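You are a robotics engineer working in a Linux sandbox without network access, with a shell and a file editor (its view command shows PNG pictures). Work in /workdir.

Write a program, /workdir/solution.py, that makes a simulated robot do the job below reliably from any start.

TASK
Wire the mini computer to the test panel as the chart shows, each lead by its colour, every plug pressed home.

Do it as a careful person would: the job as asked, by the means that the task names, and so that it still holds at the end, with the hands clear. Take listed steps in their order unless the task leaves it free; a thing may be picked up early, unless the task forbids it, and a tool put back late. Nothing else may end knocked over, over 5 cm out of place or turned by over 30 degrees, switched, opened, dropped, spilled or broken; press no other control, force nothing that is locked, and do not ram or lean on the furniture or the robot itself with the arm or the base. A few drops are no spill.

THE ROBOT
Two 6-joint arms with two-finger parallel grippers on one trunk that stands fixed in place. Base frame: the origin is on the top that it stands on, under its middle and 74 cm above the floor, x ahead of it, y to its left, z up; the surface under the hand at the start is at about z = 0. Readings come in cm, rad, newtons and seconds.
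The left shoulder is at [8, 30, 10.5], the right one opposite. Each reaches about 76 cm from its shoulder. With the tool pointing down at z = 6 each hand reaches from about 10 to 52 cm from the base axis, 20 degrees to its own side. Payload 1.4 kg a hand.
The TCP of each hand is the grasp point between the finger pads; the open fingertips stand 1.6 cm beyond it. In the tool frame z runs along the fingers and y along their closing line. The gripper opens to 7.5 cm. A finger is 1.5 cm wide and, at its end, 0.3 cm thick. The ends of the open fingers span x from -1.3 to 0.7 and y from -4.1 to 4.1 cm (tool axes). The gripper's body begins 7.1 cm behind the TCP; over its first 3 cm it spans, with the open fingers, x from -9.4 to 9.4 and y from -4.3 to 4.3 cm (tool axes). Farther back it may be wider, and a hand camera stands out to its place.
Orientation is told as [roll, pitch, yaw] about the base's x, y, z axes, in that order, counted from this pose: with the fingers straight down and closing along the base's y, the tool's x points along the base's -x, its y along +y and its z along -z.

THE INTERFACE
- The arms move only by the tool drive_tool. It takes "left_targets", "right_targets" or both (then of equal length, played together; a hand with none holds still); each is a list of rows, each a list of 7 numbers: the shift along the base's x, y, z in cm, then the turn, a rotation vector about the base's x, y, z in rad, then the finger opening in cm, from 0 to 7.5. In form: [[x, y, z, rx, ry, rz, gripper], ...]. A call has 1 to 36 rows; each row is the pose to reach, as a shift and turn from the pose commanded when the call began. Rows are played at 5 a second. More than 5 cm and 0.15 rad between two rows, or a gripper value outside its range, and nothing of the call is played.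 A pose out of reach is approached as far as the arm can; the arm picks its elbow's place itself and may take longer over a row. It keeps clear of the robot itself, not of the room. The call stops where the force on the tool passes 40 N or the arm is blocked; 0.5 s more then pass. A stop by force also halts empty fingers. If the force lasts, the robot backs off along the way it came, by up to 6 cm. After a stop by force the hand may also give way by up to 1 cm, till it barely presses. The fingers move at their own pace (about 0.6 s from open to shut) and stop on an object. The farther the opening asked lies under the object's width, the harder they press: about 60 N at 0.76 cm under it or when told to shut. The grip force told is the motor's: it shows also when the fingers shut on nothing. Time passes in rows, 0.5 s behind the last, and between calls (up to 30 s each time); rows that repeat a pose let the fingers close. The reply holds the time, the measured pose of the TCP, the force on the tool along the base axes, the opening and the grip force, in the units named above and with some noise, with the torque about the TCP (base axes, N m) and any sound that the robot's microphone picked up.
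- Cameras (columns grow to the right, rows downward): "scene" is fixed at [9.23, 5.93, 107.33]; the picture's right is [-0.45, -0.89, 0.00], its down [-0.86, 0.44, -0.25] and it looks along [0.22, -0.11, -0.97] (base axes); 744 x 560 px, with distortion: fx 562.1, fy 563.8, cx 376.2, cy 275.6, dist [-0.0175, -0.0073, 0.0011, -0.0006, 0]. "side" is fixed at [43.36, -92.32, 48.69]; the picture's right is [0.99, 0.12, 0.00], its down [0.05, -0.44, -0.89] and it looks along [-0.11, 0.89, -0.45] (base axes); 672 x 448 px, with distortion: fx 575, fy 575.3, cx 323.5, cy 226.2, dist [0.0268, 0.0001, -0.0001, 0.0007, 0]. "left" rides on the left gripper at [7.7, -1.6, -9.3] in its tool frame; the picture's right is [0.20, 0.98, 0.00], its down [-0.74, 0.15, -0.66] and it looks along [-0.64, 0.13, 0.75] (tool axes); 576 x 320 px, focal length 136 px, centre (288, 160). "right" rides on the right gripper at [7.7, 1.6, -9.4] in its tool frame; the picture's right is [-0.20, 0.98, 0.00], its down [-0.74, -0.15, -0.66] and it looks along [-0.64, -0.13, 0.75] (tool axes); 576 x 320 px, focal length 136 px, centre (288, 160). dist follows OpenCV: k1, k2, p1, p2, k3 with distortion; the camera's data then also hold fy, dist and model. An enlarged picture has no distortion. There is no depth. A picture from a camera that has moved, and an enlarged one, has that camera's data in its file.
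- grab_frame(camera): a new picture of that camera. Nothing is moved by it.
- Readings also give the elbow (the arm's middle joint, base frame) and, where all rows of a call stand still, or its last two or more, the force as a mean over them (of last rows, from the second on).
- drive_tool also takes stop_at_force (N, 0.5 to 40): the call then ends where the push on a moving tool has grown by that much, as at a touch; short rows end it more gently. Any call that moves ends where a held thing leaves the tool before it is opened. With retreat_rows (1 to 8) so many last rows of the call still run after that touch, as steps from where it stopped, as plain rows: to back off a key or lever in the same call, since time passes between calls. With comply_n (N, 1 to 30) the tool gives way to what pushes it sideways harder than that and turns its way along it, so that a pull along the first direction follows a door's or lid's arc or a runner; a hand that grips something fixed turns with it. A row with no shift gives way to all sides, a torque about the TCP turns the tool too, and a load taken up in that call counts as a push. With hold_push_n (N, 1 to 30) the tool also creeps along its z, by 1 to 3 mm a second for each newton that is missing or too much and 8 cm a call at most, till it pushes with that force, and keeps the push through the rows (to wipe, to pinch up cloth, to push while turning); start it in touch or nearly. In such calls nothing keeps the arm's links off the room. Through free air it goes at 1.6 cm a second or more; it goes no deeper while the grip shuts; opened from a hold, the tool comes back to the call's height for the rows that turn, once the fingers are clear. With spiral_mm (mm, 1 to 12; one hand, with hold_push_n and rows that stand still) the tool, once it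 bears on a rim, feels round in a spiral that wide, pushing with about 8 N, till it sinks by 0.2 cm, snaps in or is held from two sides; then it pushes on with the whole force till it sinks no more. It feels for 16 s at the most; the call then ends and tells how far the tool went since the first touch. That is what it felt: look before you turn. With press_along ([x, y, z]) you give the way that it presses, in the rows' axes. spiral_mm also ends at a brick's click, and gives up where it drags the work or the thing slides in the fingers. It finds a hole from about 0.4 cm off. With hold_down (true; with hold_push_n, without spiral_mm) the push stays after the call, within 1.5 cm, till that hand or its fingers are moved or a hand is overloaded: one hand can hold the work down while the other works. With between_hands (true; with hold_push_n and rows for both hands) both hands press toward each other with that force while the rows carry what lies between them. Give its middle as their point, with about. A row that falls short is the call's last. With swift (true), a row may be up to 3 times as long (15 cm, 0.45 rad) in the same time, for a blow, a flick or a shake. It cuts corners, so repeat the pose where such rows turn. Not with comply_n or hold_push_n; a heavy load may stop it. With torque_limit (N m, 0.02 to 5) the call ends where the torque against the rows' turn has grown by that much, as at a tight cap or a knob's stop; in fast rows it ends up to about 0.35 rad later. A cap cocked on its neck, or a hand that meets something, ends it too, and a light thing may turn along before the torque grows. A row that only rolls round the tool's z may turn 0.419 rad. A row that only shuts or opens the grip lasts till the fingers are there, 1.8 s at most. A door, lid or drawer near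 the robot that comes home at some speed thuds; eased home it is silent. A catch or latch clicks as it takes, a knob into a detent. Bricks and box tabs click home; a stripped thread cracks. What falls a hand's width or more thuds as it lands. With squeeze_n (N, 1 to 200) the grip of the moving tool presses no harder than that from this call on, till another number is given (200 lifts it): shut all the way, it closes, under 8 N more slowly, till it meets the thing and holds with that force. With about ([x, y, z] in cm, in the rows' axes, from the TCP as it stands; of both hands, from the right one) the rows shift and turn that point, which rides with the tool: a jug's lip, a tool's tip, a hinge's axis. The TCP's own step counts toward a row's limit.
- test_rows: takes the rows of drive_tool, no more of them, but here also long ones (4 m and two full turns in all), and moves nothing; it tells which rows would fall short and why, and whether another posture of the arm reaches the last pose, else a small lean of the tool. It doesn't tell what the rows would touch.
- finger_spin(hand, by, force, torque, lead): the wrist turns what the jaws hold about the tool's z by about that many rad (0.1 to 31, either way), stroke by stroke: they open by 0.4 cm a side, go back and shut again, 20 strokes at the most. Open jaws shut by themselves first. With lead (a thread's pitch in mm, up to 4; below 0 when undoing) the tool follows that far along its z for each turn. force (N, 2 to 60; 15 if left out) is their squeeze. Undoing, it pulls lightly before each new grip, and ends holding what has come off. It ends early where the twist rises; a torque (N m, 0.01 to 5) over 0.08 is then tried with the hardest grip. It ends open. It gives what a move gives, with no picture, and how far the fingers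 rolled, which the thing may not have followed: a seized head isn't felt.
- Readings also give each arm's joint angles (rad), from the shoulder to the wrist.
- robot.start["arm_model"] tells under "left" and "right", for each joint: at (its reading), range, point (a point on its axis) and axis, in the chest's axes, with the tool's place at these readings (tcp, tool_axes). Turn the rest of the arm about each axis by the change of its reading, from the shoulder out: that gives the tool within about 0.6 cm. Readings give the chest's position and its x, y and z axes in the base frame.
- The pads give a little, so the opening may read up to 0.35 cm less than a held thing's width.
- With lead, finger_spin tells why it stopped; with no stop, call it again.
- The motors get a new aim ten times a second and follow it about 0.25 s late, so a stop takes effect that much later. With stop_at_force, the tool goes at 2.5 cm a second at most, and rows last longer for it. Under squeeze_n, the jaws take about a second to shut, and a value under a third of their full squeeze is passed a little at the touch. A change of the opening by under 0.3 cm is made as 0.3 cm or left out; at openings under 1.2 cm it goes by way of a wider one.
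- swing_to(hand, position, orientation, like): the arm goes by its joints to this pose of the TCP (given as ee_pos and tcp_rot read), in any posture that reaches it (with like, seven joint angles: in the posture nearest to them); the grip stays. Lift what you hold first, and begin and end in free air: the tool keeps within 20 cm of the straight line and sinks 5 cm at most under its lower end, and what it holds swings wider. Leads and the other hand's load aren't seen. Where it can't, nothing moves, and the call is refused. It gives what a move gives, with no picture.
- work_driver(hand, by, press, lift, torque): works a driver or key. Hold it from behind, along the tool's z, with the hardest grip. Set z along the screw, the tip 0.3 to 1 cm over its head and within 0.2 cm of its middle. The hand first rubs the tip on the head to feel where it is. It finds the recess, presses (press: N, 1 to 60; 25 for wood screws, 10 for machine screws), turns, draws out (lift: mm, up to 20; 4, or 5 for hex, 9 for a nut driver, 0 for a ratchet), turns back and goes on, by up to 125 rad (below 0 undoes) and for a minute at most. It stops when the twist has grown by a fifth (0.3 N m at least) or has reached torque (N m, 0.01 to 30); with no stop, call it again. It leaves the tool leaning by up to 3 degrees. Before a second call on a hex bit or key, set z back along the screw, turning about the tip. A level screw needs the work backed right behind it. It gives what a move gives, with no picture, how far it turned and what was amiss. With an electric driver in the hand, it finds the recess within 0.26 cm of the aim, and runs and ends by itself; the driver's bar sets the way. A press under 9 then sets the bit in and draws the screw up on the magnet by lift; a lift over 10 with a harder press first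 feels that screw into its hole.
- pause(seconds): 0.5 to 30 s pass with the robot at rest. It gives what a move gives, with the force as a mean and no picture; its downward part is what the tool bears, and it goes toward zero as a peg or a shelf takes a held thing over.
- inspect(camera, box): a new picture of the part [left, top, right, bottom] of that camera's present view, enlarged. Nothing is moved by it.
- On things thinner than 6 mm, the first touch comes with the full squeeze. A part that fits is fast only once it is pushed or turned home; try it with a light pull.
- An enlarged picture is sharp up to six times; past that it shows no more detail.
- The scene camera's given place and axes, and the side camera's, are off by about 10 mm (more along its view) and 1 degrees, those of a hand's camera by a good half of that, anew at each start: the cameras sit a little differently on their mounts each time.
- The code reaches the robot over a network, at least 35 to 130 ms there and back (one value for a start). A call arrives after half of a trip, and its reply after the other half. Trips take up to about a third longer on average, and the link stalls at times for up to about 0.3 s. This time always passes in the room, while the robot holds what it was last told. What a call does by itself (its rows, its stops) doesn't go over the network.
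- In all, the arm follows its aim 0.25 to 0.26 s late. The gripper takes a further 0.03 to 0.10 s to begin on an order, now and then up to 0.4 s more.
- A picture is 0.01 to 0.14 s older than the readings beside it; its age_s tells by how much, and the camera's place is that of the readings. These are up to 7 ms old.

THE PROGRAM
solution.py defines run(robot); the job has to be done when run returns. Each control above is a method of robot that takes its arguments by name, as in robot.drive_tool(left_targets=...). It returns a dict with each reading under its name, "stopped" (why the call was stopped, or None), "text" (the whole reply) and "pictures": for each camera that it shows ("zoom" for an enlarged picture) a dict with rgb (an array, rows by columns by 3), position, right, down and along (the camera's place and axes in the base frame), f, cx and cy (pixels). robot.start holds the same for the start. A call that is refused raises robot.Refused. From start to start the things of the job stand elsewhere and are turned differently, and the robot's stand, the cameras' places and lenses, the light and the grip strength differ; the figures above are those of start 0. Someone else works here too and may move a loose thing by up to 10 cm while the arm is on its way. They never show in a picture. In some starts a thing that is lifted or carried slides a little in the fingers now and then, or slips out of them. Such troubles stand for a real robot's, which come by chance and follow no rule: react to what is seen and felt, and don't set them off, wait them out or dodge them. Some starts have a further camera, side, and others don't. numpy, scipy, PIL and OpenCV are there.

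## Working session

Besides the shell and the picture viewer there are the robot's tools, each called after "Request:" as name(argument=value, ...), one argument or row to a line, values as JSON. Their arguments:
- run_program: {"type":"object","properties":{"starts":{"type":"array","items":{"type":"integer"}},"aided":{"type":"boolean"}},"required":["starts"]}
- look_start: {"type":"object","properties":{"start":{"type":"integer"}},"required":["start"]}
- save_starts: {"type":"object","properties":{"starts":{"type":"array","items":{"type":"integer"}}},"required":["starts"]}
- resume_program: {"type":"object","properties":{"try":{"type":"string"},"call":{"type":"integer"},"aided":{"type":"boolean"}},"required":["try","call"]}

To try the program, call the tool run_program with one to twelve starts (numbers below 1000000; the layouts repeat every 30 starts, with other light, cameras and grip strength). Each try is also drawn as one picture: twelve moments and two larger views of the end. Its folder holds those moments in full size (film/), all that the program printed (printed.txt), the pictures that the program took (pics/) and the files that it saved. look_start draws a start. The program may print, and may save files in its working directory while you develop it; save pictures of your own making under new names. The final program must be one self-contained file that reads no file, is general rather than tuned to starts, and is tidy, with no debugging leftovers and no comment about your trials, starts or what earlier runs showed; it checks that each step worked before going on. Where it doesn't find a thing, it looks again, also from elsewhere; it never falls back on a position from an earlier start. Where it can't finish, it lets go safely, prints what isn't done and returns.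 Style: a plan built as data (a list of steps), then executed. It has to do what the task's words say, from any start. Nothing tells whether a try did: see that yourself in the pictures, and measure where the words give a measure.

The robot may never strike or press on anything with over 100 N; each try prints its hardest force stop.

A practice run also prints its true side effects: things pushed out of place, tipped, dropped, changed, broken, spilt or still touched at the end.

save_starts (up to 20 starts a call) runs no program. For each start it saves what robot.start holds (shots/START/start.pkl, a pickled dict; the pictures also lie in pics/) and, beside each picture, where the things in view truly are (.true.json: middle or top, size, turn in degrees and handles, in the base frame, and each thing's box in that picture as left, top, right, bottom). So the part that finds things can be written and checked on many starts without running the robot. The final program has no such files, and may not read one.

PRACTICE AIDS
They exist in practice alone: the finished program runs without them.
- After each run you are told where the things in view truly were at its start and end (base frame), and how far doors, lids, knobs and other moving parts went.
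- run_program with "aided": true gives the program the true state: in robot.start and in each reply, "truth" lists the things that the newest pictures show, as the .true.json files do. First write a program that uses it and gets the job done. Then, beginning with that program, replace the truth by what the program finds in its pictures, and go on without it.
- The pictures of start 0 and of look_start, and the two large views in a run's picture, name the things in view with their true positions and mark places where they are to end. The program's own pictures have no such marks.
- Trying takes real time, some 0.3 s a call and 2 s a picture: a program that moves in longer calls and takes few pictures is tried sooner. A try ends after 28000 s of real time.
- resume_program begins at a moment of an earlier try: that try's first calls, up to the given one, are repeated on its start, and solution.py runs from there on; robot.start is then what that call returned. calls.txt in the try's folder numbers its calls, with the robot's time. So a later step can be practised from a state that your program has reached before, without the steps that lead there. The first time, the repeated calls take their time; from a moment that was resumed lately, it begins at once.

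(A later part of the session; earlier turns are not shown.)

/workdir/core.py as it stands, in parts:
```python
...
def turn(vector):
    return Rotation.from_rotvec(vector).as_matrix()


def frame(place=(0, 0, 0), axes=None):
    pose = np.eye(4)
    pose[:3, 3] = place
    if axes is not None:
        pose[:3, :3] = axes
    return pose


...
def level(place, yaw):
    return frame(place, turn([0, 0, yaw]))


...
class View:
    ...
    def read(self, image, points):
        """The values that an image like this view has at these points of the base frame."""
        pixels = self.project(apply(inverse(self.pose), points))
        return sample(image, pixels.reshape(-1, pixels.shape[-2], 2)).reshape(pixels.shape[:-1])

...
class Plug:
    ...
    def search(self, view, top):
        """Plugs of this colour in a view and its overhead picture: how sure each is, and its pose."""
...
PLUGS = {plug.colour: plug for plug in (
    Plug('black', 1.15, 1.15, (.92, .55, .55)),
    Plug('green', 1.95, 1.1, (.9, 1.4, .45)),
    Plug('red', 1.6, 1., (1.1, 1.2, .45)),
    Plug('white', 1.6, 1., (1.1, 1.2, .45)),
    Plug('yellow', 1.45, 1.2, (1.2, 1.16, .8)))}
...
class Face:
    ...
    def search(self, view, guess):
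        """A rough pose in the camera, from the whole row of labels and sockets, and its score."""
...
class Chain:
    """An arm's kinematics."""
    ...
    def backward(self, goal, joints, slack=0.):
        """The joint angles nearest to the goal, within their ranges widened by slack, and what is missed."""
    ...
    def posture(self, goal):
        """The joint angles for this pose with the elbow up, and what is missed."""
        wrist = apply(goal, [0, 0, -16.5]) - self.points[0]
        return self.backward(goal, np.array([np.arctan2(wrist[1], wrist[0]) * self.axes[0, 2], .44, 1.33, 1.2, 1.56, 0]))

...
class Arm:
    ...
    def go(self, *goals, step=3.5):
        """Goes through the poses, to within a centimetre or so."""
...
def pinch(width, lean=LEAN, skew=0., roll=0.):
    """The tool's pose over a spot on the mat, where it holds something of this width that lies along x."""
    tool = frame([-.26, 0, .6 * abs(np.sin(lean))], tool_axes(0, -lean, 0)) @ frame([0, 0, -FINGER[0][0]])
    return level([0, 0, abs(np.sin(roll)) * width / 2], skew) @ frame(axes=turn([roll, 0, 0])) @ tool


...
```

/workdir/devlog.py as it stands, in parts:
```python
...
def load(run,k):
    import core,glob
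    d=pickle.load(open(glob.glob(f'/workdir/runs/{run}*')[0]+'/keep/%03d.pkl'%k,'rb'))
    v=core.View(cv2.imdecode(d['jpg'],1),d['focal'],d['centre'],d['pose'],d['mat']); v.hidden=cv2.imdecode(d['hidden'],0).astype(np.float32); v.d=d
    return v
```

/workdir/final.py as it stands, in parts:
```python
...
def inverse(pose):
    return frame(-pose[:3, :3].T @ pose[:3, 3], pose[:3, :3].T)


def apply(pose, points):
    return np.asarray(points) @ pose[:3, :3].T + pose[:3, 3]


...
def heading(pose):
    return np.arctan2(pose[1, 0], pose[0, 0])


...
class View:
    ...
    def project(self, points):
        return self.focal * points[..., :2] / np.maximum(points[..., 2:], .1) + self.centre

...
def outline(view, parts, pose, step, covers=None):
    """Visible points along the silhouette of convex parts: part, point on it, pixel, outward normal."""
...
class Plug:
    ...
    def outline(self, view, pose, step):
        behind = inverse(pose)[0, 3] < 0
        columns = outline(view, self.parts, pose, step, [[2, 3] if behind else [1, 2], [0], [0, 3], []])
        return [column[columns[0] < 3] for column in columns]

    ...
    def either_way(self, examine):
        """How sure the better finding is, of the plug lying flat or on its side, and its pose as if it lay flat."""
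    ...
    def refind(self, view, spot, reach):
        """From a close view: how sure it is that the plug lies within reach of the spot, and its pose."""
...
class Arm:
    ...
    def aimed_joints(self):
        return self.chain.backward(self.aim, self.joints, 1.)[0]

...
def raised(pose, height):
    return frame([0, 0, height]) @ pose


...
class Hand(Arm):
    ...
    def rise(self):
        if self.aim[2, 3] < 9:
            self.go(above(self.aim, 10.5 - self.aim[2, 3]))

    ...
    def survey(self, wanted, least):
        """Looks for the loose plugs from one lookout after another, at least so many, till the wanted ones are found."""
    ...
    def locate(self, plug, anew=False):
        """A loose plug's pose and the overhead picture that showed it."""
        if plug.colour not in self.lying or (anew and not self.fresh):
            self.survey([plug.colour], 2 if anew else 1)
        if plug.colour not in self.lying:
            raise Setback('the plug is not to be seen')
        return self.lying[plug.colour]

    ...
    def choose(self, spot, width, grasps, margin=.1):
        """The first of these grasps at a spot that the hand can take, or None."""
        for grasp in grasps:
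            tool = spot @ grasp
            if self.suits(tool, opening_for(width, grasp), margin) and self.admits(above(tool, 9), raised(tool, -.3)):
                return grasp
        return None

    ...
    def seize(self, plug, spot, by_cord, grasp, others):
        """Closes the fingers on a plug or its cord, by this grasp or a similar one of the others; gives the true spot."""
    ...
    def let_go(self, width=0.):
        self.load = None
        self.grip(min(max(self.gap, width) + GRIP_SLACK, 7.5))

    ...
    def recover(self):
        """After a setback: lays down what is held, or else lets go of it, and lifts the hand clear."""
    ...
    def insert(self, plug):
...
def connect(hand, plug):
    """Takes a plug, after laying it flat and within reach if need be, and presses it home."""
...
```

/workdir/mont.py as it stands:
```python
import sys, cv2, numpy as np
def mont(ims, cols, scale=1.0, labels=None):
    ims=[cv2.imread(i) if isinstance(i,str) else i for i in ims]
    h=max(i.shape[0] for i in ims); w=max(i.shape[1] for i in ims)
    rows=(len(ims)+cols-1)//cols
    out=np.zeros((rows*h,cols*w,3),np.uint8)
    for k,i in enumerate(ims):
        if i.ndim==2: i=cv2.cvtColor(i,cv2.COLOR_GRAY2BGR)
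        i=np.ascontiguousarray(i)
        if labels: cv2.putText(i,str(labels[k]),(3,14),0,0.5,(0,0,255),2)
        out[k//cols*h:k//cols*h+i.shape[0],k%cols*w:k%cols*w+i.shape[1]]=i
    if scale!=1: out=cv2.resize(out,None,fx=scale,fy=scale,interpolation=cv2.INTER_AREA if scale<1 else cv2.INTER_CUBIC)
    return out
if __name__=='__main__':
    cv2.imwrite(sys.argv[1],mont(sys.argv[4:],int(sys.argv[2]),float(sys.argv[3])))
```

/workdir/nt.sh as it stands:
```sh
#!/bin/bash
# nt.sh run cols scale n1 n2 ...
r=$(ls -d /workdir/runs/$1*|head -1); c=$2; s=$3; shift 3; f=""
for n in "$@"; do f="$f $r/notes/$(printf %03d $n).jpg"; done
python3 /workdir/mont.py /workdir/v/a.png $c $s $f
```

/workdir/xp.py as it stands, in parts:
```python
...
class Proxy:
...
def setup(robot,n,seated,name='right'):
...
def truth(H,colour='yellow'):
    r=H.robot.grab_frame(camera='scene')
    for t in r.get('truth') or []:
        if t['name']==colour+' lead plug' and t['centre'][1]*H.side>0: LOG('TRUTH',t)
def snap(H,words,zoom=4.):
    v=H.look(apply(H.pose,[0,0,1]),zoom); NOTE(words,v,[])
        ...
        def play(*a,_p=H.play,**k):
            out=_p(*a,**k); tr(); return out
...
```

View /workdir/v/a.png

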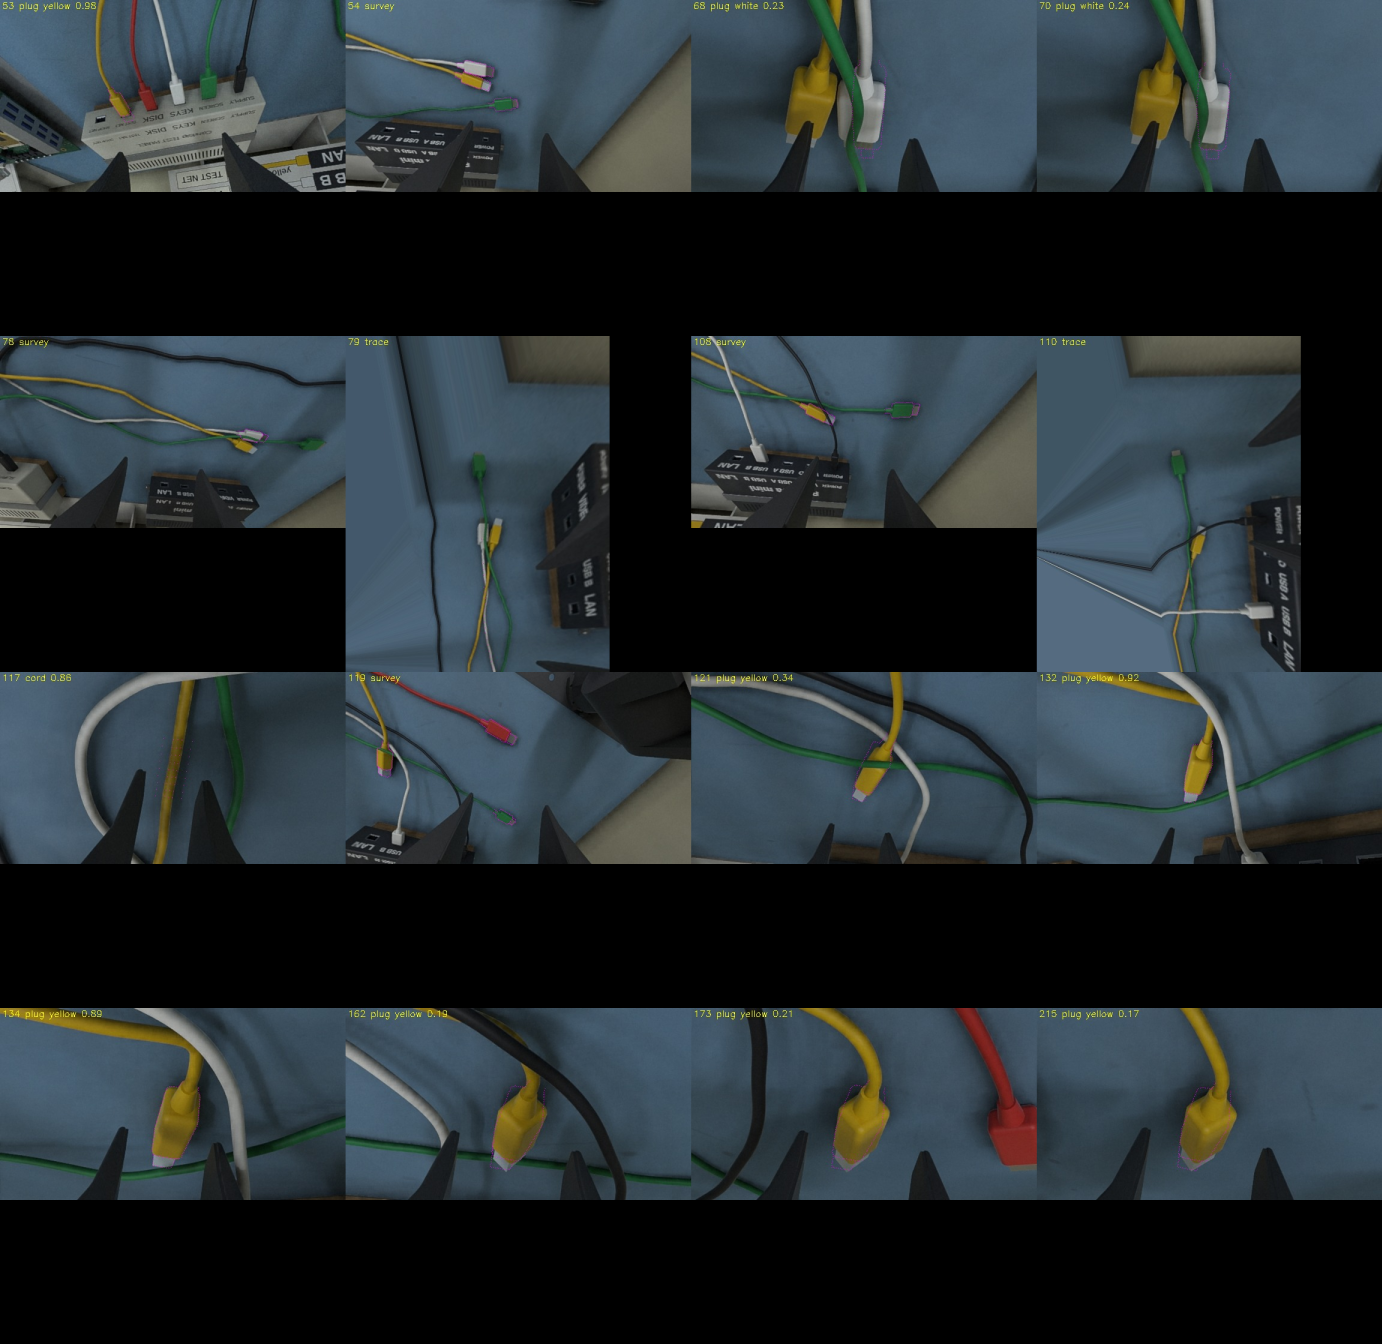

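```bash
cd /workdir && python3 - <<'E'
import pickle,numpy as np
from core import *
np.set_printoptions(precision=2,suppress=True,linewidth=200)
st=pickle.load(open('shots/62/start.pkl','rb'))
for name,side in (('right',-1),):
    C=Chain(st,name); print(C.low,C.high)
    for x,z in ((30,14),(34,16),(34,20),(38,18),(22,14),(18,14)):
      for way in (1,-1):
        spot=level([x,side*36,z],side*np.pi/2)
        j=C.posture(spot@pinch(1.2,0))[0]; out=[]
        for r in np.arange(0,2.7,.1):
            j,m=C.backward(spot@frame(axes=turn([way*r,0,0]))@pinch(1.2,0),j)
            if m>.3: break
        print(x,z,way,round(r*57),j)
E
```

```text
[-2.58 -1.54  0.03 -1.54  0.03 -2.06] [3.02 2.06 3.05 1.54 3.11 2.06]
30 14 1 86 [-1.05 -0.9   3.05 -0.53  0.53  1.45]
30 14 -1 11 [-0.35  0.14  1.57  1.54  1.64  1.23]
34 16 1 91 [-0.8  -0.49  3.05 -1.11  0.77  1.6 ]
34 16 -1 6 [-0.33  0.21  1.39  1.54  1.6   1.25]
34 20 1 0 [-0.35  0.17  1.26  1.54  1.57  1.22]
34 20 -1 0 [-0.35  0.17  1.26  1.54  1.57  1.22]
38 18 1 0 [-0.31  0.29  1.19  1.54  1.57  1.26]
38 18 -1 0 [-0.31  0.29  1.19  1.54  1.57  1.26]
22 14 1 80 [-1.76 -0.28  2.67  1.54  0.25 -0.85]
22 14 -1 6 [-0.52 -0.22  1.91  1.54  1.62  1.06]
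18 14 1 51 [-1.79 -0.6   2.4   1.54  0.7  -0.35]
18 14 -1 6 [-0.63 -0.35  1.99  1.54  1.63  0.94]
```

```bash
cd /workdir && cat > solution.py <<'E'
import sys; sys.path.insert(0,'/workdir')
from xp import *
def path(H,poses):
    j=H.aimed_joints(); out=[]
    for p in poses:
        j,m=H.chain.backward(p,j); out.append(j)
        if m>.5: LOG('missed',m,len(out)); break
    return out
def run(robot):
    H=setup(robot,62,['black','green','white'])
    plug=PLUGS['yellow']
    truth(H)
    for test in ('spin','pitch','spin','pitch'):
        try:
            H.survey(['yellow'],2)
            spot=H.locate(plug)[0]@plug.underside
            grasps=[pinch(plug.width,l,s) for l in (0,.2) for s in (0,.15,-.15)]
            g=H.choose(spot,plug.width,grasps)
            spot=H.seize(plug,spot,False,g,grasps)
            LOG('TEST',test,H.gap)
            low=H.aim
            hold=inverse(level([*spot[:2,3],.6],heading(spot)))@low
            if test=='spin':
                base=level([28,-38,13],-1.57)
                H.go(raised(low,8),base@hold)
                js=path(H,[base@level([0,0,0],a)@hold for a in np.arange(0,3.5,.1)])
            else:
                base=level([32,-38,13],-1.57)
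                H.go(raised(low,8),base@hold)
                js=path(H,[frame([5*a,0,3*a])@base@frame(axes=turn([a,0,0]))@hold for a in np.arange(0,2.3,.1)])
            H.play(js+js[-1:]*5); snap(H,'far',2.)
            H.play(js[::-1])
            bed=level([27,-39,.6],-1.5)@hold
            H.go(raised(bed,6),raised(bed,.4),step=2.5)
            H.let_go(1.6); H.rise(); snap(H,'after',3.)
        except Setback as s:
            LOG('SETBACK',s); H.recover()
        truth(H)
E
```

```text
(no output)
```

Request:
resume_program(
  try="030_start62",
  call=410,
  aided=true,
)

```text
start 62: the program ran to its end; ended at 890 s after 90 calls; force stops 0; side effects: none; picture: runs/038_start62/film.png
truly, at the start (base frame, cm): black test lead middle [23.0, 2.0, 0.3]; black lead plug middle [20.8, 34.2, 0.6], turned 4.0 degrees; black lead plug middle [25.3, -30.3, 0.6], turned -176.0 degrees; green test lead middle [35.0, -6.4, 0.3]; green lead plug middle [35.4, 25.1, 0.6], turned 12.0 degrees; green lead plug middle [31.6, -38.0, 0.6], turned 175.0 degrees; red test lead middle [16.3, -9.9, 0.2]; red lead plug middle [15.8, 22.6, 0.5], turned 1.0 degrees; red lead plug middle [16.9, -42.3, 0.5], turned -179.0 degrees; white test lead middle [32.1, -11.8, 0.4]; white lead plug middle [30.2, 20.6, 0.5], turned 5.0 degrees; white lead plug middle [35.5, -44.0, 0.5], turned -174.0 degrees; yellow test lead middle [34.8, 1.5, 0.3]; yellow lead plug middle [31.7, 33.6, 0.6], turned 3.0 degrees; yellow lead plug middle [35.4, -30.7, 0.6], turned 178.0 degrees; wiring chart middle [61.3, -12.8, 17.9], turned -91.0 degrees
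truly, at the end (base frame, cm): black test lead middle [26.1, 1.5, 1.6]; black lead plug middle [38.9, 23.0, 4.6], turned -90.0 degrees; black lead plug middle [38.9, -20.0, 4.5], turned -90.0 degrees; green test lead middle [26.4, -3.1, 1.5]; green lead plug middle [38.9, 19.0, 4.5], turned -90.0 degrees; green lead plug middle [38.9, -24.0, 4.6], turned -90.0 degrees; red test lead middle [22.0, -8.4, 1.1]; red lead plug middle [39.0, 14.9, 4.5], turned -89.0 degrees; red lead plug middle [16.7, -39.8, 0.5], turned 178.0 degrees; white test lead middle [27.7, -11.9, 1.7]; white lead plug middle [39.0, 11.0, 4.6], turned -89.0 degrees; white lead plug middle [39.0, -28.0, 4.6], turned -89.0 degrees; yellow test lead middle [29.9, -13.0, 2.6]; yellow lead plug middle [39.0, 7.0, 4.6], turned -89.0 degrees; yellow lead plug middle [27.7, -38.1, 1.2], turned 18.0 degrees; thumb nut middle [25.2, -52.3, 1.6], turned 180.0 degrees
```

```bash
cd /workdir && R=$(ls runs | tail -1); echo $R; grep -E "TRUTH|TEST|missed|SETBACK|STOP|grip|far|after" runs/$R/out.txt | cut -c1-220
```

```text
038_start62
TRUTH {'name': 'yellow lead plug', 'centre': [26.0, -38.9, 0.7], 'size': [1.4, 1.2, 5.4], 'yaw': -175.0, 'tilt': 90, 'foot_top_z': [0.0, 1.4]}
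grip -0.3 [-0.06  0.12  0.01]
TEST spin 1.15
  note 7 far keep 7
  note 8 after keep 8
TRUTH {'name': 'yellow lead plug', 'centre': [27.4, -37.7, 1.7], 'size': [1.4, 1.2, 5.4], 'yaw': 86.0, 'tilt': 64, 'foot_top_z': [-0.2, 3.7]}
grip -0.3 [-0.11  0.    0.26]
TEST pitch 1.15
missed 5.084 16
  note 14 far keep 13
  note 15 after keep 14
TRUTH {'name': 'yellow lead plug', 'centre': [26.0, -37.2, 1.3], 'size': [1.4, 1.2, 5.4], 'yaw': 8.0, 'tilt': 70, 'foot_top_z': [-0.2, 2.8]}
grip -0.11 [ 0.05 -0.04  0.27]
TEST spin 1.34
missed 2.179 35
  note 21 far keep 19
  note 22 after keep 20
TRUTH {'name': 'yellow lead plug', 'centre': [27.7, -38.1, 1.2], 'size': [1.4, 1.2, 5.4], 'yaw': 18.0, 'tilt': 77, 'foot_top_z': [-0.3, 2.7]}
SETBACK the lead is not where it was
TRUTH {'name': 'yellow lead plug', 'centre': [27.7, -38.1, 1.2], 'size': [1.4, 1.2, 5.4], 'yaw': 18.0, 'tilt': 77, 'foot_top_z': [-0.3, 2.7]}
```

```bash
cd /workdir && ./nt.sh 038_start62 4 0.6 6 7 8 11 13 14 15 18 20 21 22 25
```

```text
(no output)
```

View /workdir/v/a.png

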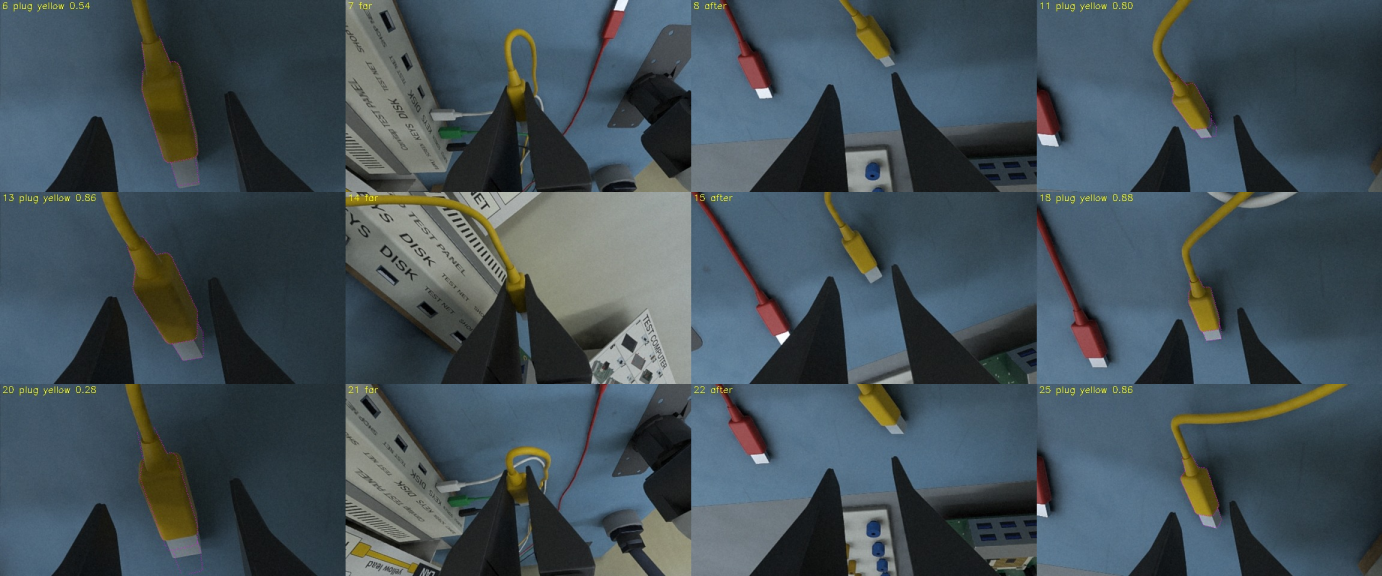

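```bash
cd /workdir && grep -n "" runs/038_start62/calls.txt | sed -n '455,482p' | cut -c1-140; cat > solution.py <<'E'
import sys; sys.path.insert(0,'/workdir')
from xp import *
def run(robot):
    H=setup(robot,62,['black','green','white'])
    plug=PLUGS['yellow']
    truth(H)
    for k in range(3):
        try:
            H.survey(['yellow'],2)
            connect(H,plug)
            break
        except Setback as s:
            LOG('SETBACK',s); H.recover()
        truth(H)
    truth(H)
E
```

```text
455:455 808.6 s drive_tool
456:456 810.2 s drive_tool
457:457 812.4 s drive_tool
458:458 817.5 s drive_tool
459:459 817.6 s inspect
460:460 821.8 s drive_tool
461:461 824.0 s drive_tool
462:462 825.7 s drive_tool
463:463 827.2 s drive_tool
464:464 827.3 s inspect
465:465 827.4 s grab_frame
466:466 831.2 s drive_tool
467:467 831.3 s inspect
468:468 833.2 s drive_tool
469:469 833.2 s inspect
470:470 834.2 s test_rows
471:471 837.5 s drive_tool
472:472 837.6 s inspect
473:473 837.8 s test_rows
474:474 840.9 s drive_tool
475:475 840.9 s inspect
476:476 844.9 s drive_tool
477:477 848.1 s drive_tool
478:478 849.7 s drive_tool
479:479 851.5 s drive_tool
480:480 859.4 s drive_tool
481:481 860.8 s drive_tool
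482:482 860.9 s inspect
```

Request:
resume_program(
  try="038_start62",
  call=465,
  aided=true,
)

```text
start 62: the program ran to its end; ended at 935 s after 68 calls; force stops 1, the hardest at 40 N; side effects: none; picture: runs/039_start62/film.png
truly, at the start (base frame, cm): black test lead middle [23.0, 2.0, 0.3]; black lead plug middle [20.8, 34.2, 0.6], turned 4.0 degrees; black lead plug middle [25.3, -30.3, 0.6], turned -176.0 degrees; green test lead middle [35.0, -6.4, 0.3]; green lead plug middle [35.4, 25.1, 0.6], turned 12.0 degrees; green lead plug middle [31.6, -38.0, 0.6], turned 175.0 degrees; red test lead middle [16.3, -9.9, 0.2]; red lead plug middle [15.8, 22.6, 0.5], turned 1.0 degrees; red lead plug middle [16.9, -42.3, 0.5], turned -179.0 degrees; white test lead middle [32.1, -11.8, 0.4]; white lead plug middle [30.2, 20.6, 0.5], turned 5.0 degrees; white lead plug middle [35.5, -44.0, 0.5], turned -174.0 degrees; yellow test lead middle [34.8, 1.5, 0.3]; yellow lead plug middle [31.7, 33.6, 0.6], turned 3.0 degrees; yellow lead plug middle [35.4, -30.7, 0.6], turned 178.0 degrees; wiring chart middle [61.3, -12.8, 17.9], turned -91.0 degrees
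truly, at the end (base frame, cm): black test lead middle [26.1, 1.5, 1.6]; black lead plug middle [38.9, 23.0, 4.6], turned -90.0 degrees; black lead plug middle [38.9, -20.0, 4.5], turned -90.0 degrees; green test lead middle [26.4, -3.1, 1.5]; green lead plug middle [38.9, 19.0, 4.5], turned -90.0 degrees; green lead plug middle [38.9, -24.0, 4.6], turned -90.0 degrees; red test lead middle [22.0, -8.4, 1.1]; red lead plug middle [39.0, 14.9, 4.5], turned -89.0 degrees; red lead plug middle [16.7, -39.8, 0.5], turned 178.0 degrees; white test lead middle [28.2, -12.5, 1.8]; white lead plug middle [39.0, 11.0, 4.6], turned -89.0 degrees; white lead plug middle [39.0, -28.0, 4.6], turned -89.0 degrees; yellow test lead middle [30.7, -12.2, 2.6]; yellow lead plug middle [39.0, 7.0, 4.6], turned -89.0 degrees; yellow lead plug middle [25.3, -38.6, 1.6], turned 36.0 degrees; thumb nut middle [25.2, -52.3, 1.6], turned 180.0 degrees
```

```bash
cd /workdir && R=$(ls runs | tail -1); echo $R; grep -E "TRUTH|TEST|missed|SETBACK|STOP|grip|tip|held|DONE|lying|corner|ONSIDE|SHIFT" runs/$R/out.txt | cut -c1-200 | head -90
```

```text
039_start62
TRUTH {'name': 'yellow lead plug', 'centre': [25.9, -37.1, 1.2], 'size': [1.4, 1.2, 5.4], 'yaw': 8.0, 'tilt': 71, 'foot_top_z': [-0.2, 2.7]}
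lying 0.788 [ 26.31 -37.01   1.21] [  3.13  17.33 -82.33]
lying 0.292 [ 25.89 -37.1    1.07] [  0.13   0.05 -79.74]
SETBACK the lead is not where it was
TRUTH {'name': 'yellow lead plug', 'centre': [25.9, -37.1, 1.2], 'size': [1.4, 1.2, 5.4], 'yaw': 8.0, 'tilt': 71, 'foot_top_z': [-0.2, 2.7]}
SHIFT yellow 1 2.239
STOP stopped in row 5 (right hand): the force on the tool passed its limit at 40 N (the readings are from after the stop); the commanded pose is now the measured one
grip -0.34 [ 0.16 -0.27 -0.5 ]
lying 0.257 [ 28.62 -41.38  -0.  ] [ -0.02  -0.   -88.5 ]
SETBACK the lead is not where it was
TRUTH {'name': 'yellow lead plug', 'centre': [28.7, -39.7, 1.2], 'size': [1.4, 1.2, 5.4], 'yaw': -3.0, 'tilt': 71, 'foot_top_z': [-0.2, 2.7]}
SHIFT yellow 1 4.267
grip -0.54 [ 0.27  0.49 -0.26]
SETBACK the fingers did not close on the lead alone
TRUTH {'name': 'yellow lead plug', 'centre': [25.3, -38.6, 1.6], 'size': [1.4, 1.2, 5.4], 'yaw': 36.0, 'tilt': 66, 'foot_top_z': [-0.2, 3.3]}
TRUTH {'name': 'yellow lead plug', 'centre': [25.3, -38.6, 1.6], 'size': [1.4, 1.2, 5.4], 'yaw': 36.0, 'tilt': 66, 'foot_top_z': [-0.2, 3.3]}
```

```bash
cd /workdir && cat > t24.py <<'E'
import glob,re,sys,time,numpy as np,cv2,pickle
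import core,devlog
from core import *
def cases(pattern,lo,hi):
    for run in sorted(sum([glob.glob('runs/'+p) for p in pattern],[])):
        try: L=open(run+'/out.txt').read().split('\n')
        except: continue
        prev=None;n=0
        for i,l in enumerate(L):
            if l.startswith('lying'):
                v=[float(x) for x in re.findall(r'-?\d+\.?\d*',l)]
                m=re.search(r'note (\d+) plug (\w+) (\S+) keep (\d+)',L[i-1])
                if m and lo<=v[0]<hi and n<4:
                    n+=1
                    yield run[5:],int(m[4]),m[2],v
if __name__=='__main__':
    for c in cases(['029*','030*','037*','038*','039*'],0,.45): print(c)
E
python3 t24.py
```

```text
('029_start15', 91, 'black', [0.414, 24.45, -33.2, 0.0, 0.04, 0.07, -103.09])
('029_start17', 27, 'black', [0.43, 31.89, 38.46, 0.0, -0.04, -0.3, 98.73])
('029_start19', 13, 'white', [0.449, 29.06, 19.6, 0.0, -0.14, -0.03, 90.43])
('029_start19', 31, 'green', [0.127, 36.79, 18.94, 0.0, 0.23, -0.07, 136.29])
('029_start19', 40, 'green', [0.41, 22.05, 27.85, 0.0, -0.05, -0.03, 95.33])
('029_start19', 41, 'green', [0.146, 21.57, 26.29, 0.0, -0.19, 0.03, 96.67])
('029_start70', 77, 'black', [0.388, 18.89, -25.84, -0.0, -0.14, 0.0, -90.6])
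('029_start70', 78, 'black', [0.387, 18.4, -25.67, -0.01, 0.71, -0.08, -92.58])
('029_start72', 69, 'black', [0.368, 30.29, -25.69, -0.01, 0.63, 0.01, -113.92])
('029_start72', 82, 'white', [0.358, 33.7, -38.14, 0.0, 0.97, -0.41, -89.42])
('029_start74', 31, 'black', [0.422, 25.8, 24.72, -0.01, 0.39, -0.04, 84.22])
('029_start76', 28, 'black', [0.386, 29.42, 23.66, -0.0, 0.0, 0.13, 68.32])
('029_start76', 29, 'black', [0.318, 29.45, 23.68, -0.0, -0.03, 0.32, 66.31])
('029_start76', 37, 'black', [0.397, 32.35, 23.99, 0.0, -0.08, -0.01, 48.26])
('029_start76', 85, 'black', [0.339, 31.06, -34.1, 0.0, 0.06, 0.03, -72.57])
('030_start28', 16, 'white', [0.229, 30.08, 13.88, 0.16, -0.04, -0.04, 59.98])
('030_start28', 33, 'white', [0.348, 30.68, 13.94, 0.03, -0.01, 0.0, 46.3])
('030_start28', 104, 'white', [0.218, 34.11, -34.23, 0.14, -1.62, 4.54, -31.64])
('030_start28', 116, 'white', [0.368, 28.37, -36.94, 0.0, 0.06, -0.07, -21.07])
('030_start51', 72, 'black', [0.274, 17.87, -25.55, 0.0, 0.0, 0.03, -134.43])
('030_start51', 76, 'black', [0.307, 17.87, -25.54, 0.0, 0.01, 0.02, -134.59])
('030_start51', 84, 'black', [0.445, 27.27, -33.87, -0.0, -0.01, 0.14, -96.19])
('030_start51', 85, 'black', [0.374, 27.28, -33.88, -0.0, -0.14, -0.09, -96.07])
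('030_start54', 84, 'black', [0.37, 28.09, -34.19, -0.0, -0.05, 0.01, -78.92])
('030_start54', 85, 'black', [0.273, 27.96, -34.2, -0.0, 0.01, 0.0, -78.16])
('030_start54', 92, 'black', [0.416, 24.96, -33.02, 0.0, 0.03, -0.01, -81.82])
('030_start54', 93, 'black', [0.212, 24.77, -33.1, 0.0, 0.09, 0.05, -77.34])
('030_start56', 86, 'black', [0.441, 32.17, 24.3, 0.0, -0.02, -0.33, 24.12])
('030_start56', 87, 'black', [0.431, 32.17, 24.33, 0.01, -0.01, -0.13, 24.11])
('030_start56', 163, 'black', [0.364, 33.19, -30.6, -0.0, 0.02, -0.09, -81.42])
('030_start56', 299, 'red', [0.4, 20.99, -33.09, -0.0, -0.21, 0.02, -97.01])
('030_start60', 58, 'black', [0.397, 34.2, -33.03, -0.0, 0.08, 0.33, -79.18])
('030_start62', 65, 'yellow', [0.447, 34.11, -33.32, 0.44, 0.0, -0.1, -88.63])
('030_start62', 70, 'yellow', [0.416, 34.53, -33.27, 0.34, 0.04, -0.08, -85.89])
('030_start62', 78, 'yellow', [0.3, 34.32, -32.98, 0.84, 0.03, 0.04, -86.88])
('030_start62', 103, 'black', [0.423, 25.75, -30.06, 0.0, 0.21, -0.05, -86.11])
('030_start71', 30, 'black', [0.389, 16.09, 19.62, 0.0, 0.2, 0.02, 87.95])
('030_start71', 187, 'yellow', [0.433, 34.45, -45.66, -0.6, -0.1, 0.02, -77.33])
('030_start71', 319, 'yellow', [0.364, 37.01, -49.46, -0.89, -0.01, 0.04, -78.7])
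('030_start73', 12, 'white', [0.448, 29.16, 24.39, 0.0, 1.38, -0.7, 83.89])
('030_start73', 67, 'white', [0.346, 33.9, -40.03, 0.19, -0.48, -1.08, -74.8])
('037_start42', 216, 'black', [0.127, 21.94, 49.63, 0.0, -0.0, -0.01, 14.63])
('037_start42', 233, 'black', [0.231, 10.1, 48.68, -0.0, -0.01, 0.0, -176.55])
('037_start62', 20, 'black', [0.397, 25.42, -30.23, 0.0, 0.01, -0.01, -85.74])
('037_start62', 87, 'black', [0.428, 21.06, 31.84, 0.0, 0.04, 0.19, 97.27])
('037_start62', 105, 'yellow', [0.294, 25.28, 7.39, -0.0, 0.09, 0.04, -8.77])
('037_start62', 136, 'yellow', [0.324, 26.3, 15.36, 0.0, -0.13, -0.01, -0.72])
('037_start71', 59, 'white', [0.443, 33.8, 28.7, -0.23, 5.32, 0.97, 76.92])
('038_start62', 24, 'yellow', [0.226, 27.1, -39.02, 0.63, -0.08, 0.11, -67.36])
('039_start62', 6, 'yellow', [0.292, 25.89, -37.1, 1.07, 0.13, 0.05, -79.74])
('039_start62', 12, 'yellow', [0.257, 28.62, -41.38, -0.0, -0.02, -0.0, -88.5])
```

```bash
cd /workdir && cat > t25.py <<'E'
from t24 import *
import os
C=[c for c in cases(['029*','030*','037*','038*','039*'],0,.45) if not(c[0]=='037_start42')]
C+=[('037_start62',k,'yellow',None) for k in ()]
ims=[]
for run,k,col,v in C:
    try: view=devlog.load(run,k)
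    except Exception as e: print('no',run,k); continue
    plug=PLUGS[col]
    spot=level(v[1:4],np.radians(v[6]))
    t=time.time(); devlog.S['notes']=[]
    sure,pose=plug.either_way(lambda s:s.refind(view,spot,1.4 if view.focal>600 else 4))
    px=view.project(apply(inverse(view.pose)@pose,MIDDLE))
    a=Rotation.from_matrix(pose[:3,:3]).as_euler('xyz',True)
    print(len(ims),run,k,col,'%.2f -> %.2f'%(v[0],sure),apply(pose,MIDDLE),a,'%.1fs'%(time.time()-t))
    im=view.rgb[...,::-1].clip(0,255).astype(np.uint8).copy()
    if col=='black': im=(255*(im/255.)**.6).astype(np.uint8)
    for p in plug.outline(view,inverse(view.pose)@pose,3)[2]: im[int(p[1]),int(p[0])]=(255,0,255)
    h=int(view.focal*.19)
    im=cv2.resize(cv2.getRectSubPix(im,(2*h,2*h),tuple(map(float,px))),(200,200))
    cv2.putText(im,'%d %.2f'%(len(ims),sure),(3,14),0,.5,(0,255,255),1); ims.append(im)
while len(ims)%8: ims.append(ims[0]*0)
cv2.imwrite('v/a.png',np.vstack([np.hstack(ims[i:i+8]) for i in range(0,len(ims),8)]))
E
python3 t25.py > /tmp/o.txt; tail -5 /tmp/o.txt
```

```text
44 037_start62 136 yellow 0.32 -> 0.29 [26.7  15.35  0.6 ] [-0.13 -0.03 -0.71] 0.2s
45 037_start71 59 white 0.44 -> 0.44 [33.94 29.09  0.26] [ 5.32  0.97 76.92] 0.2s
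46 038_start62 24 yellow 0.23 -> 0.21 [ 27.26 -39.38   1.23] [ -0.12   0.1  -67.1 ] 0.3s
47 039_start62 6 yellow 0.29 -> 0.27 [ 25.96 -37.49   1.67] [  0.15   0.05 -79.67] 0.3s
48 039_start62 12 yellow 0.26 -> 0.27 [ 28.63 -41.77   0.6 ] [ -0.02  -0.01 -88.52] 0.3s
```

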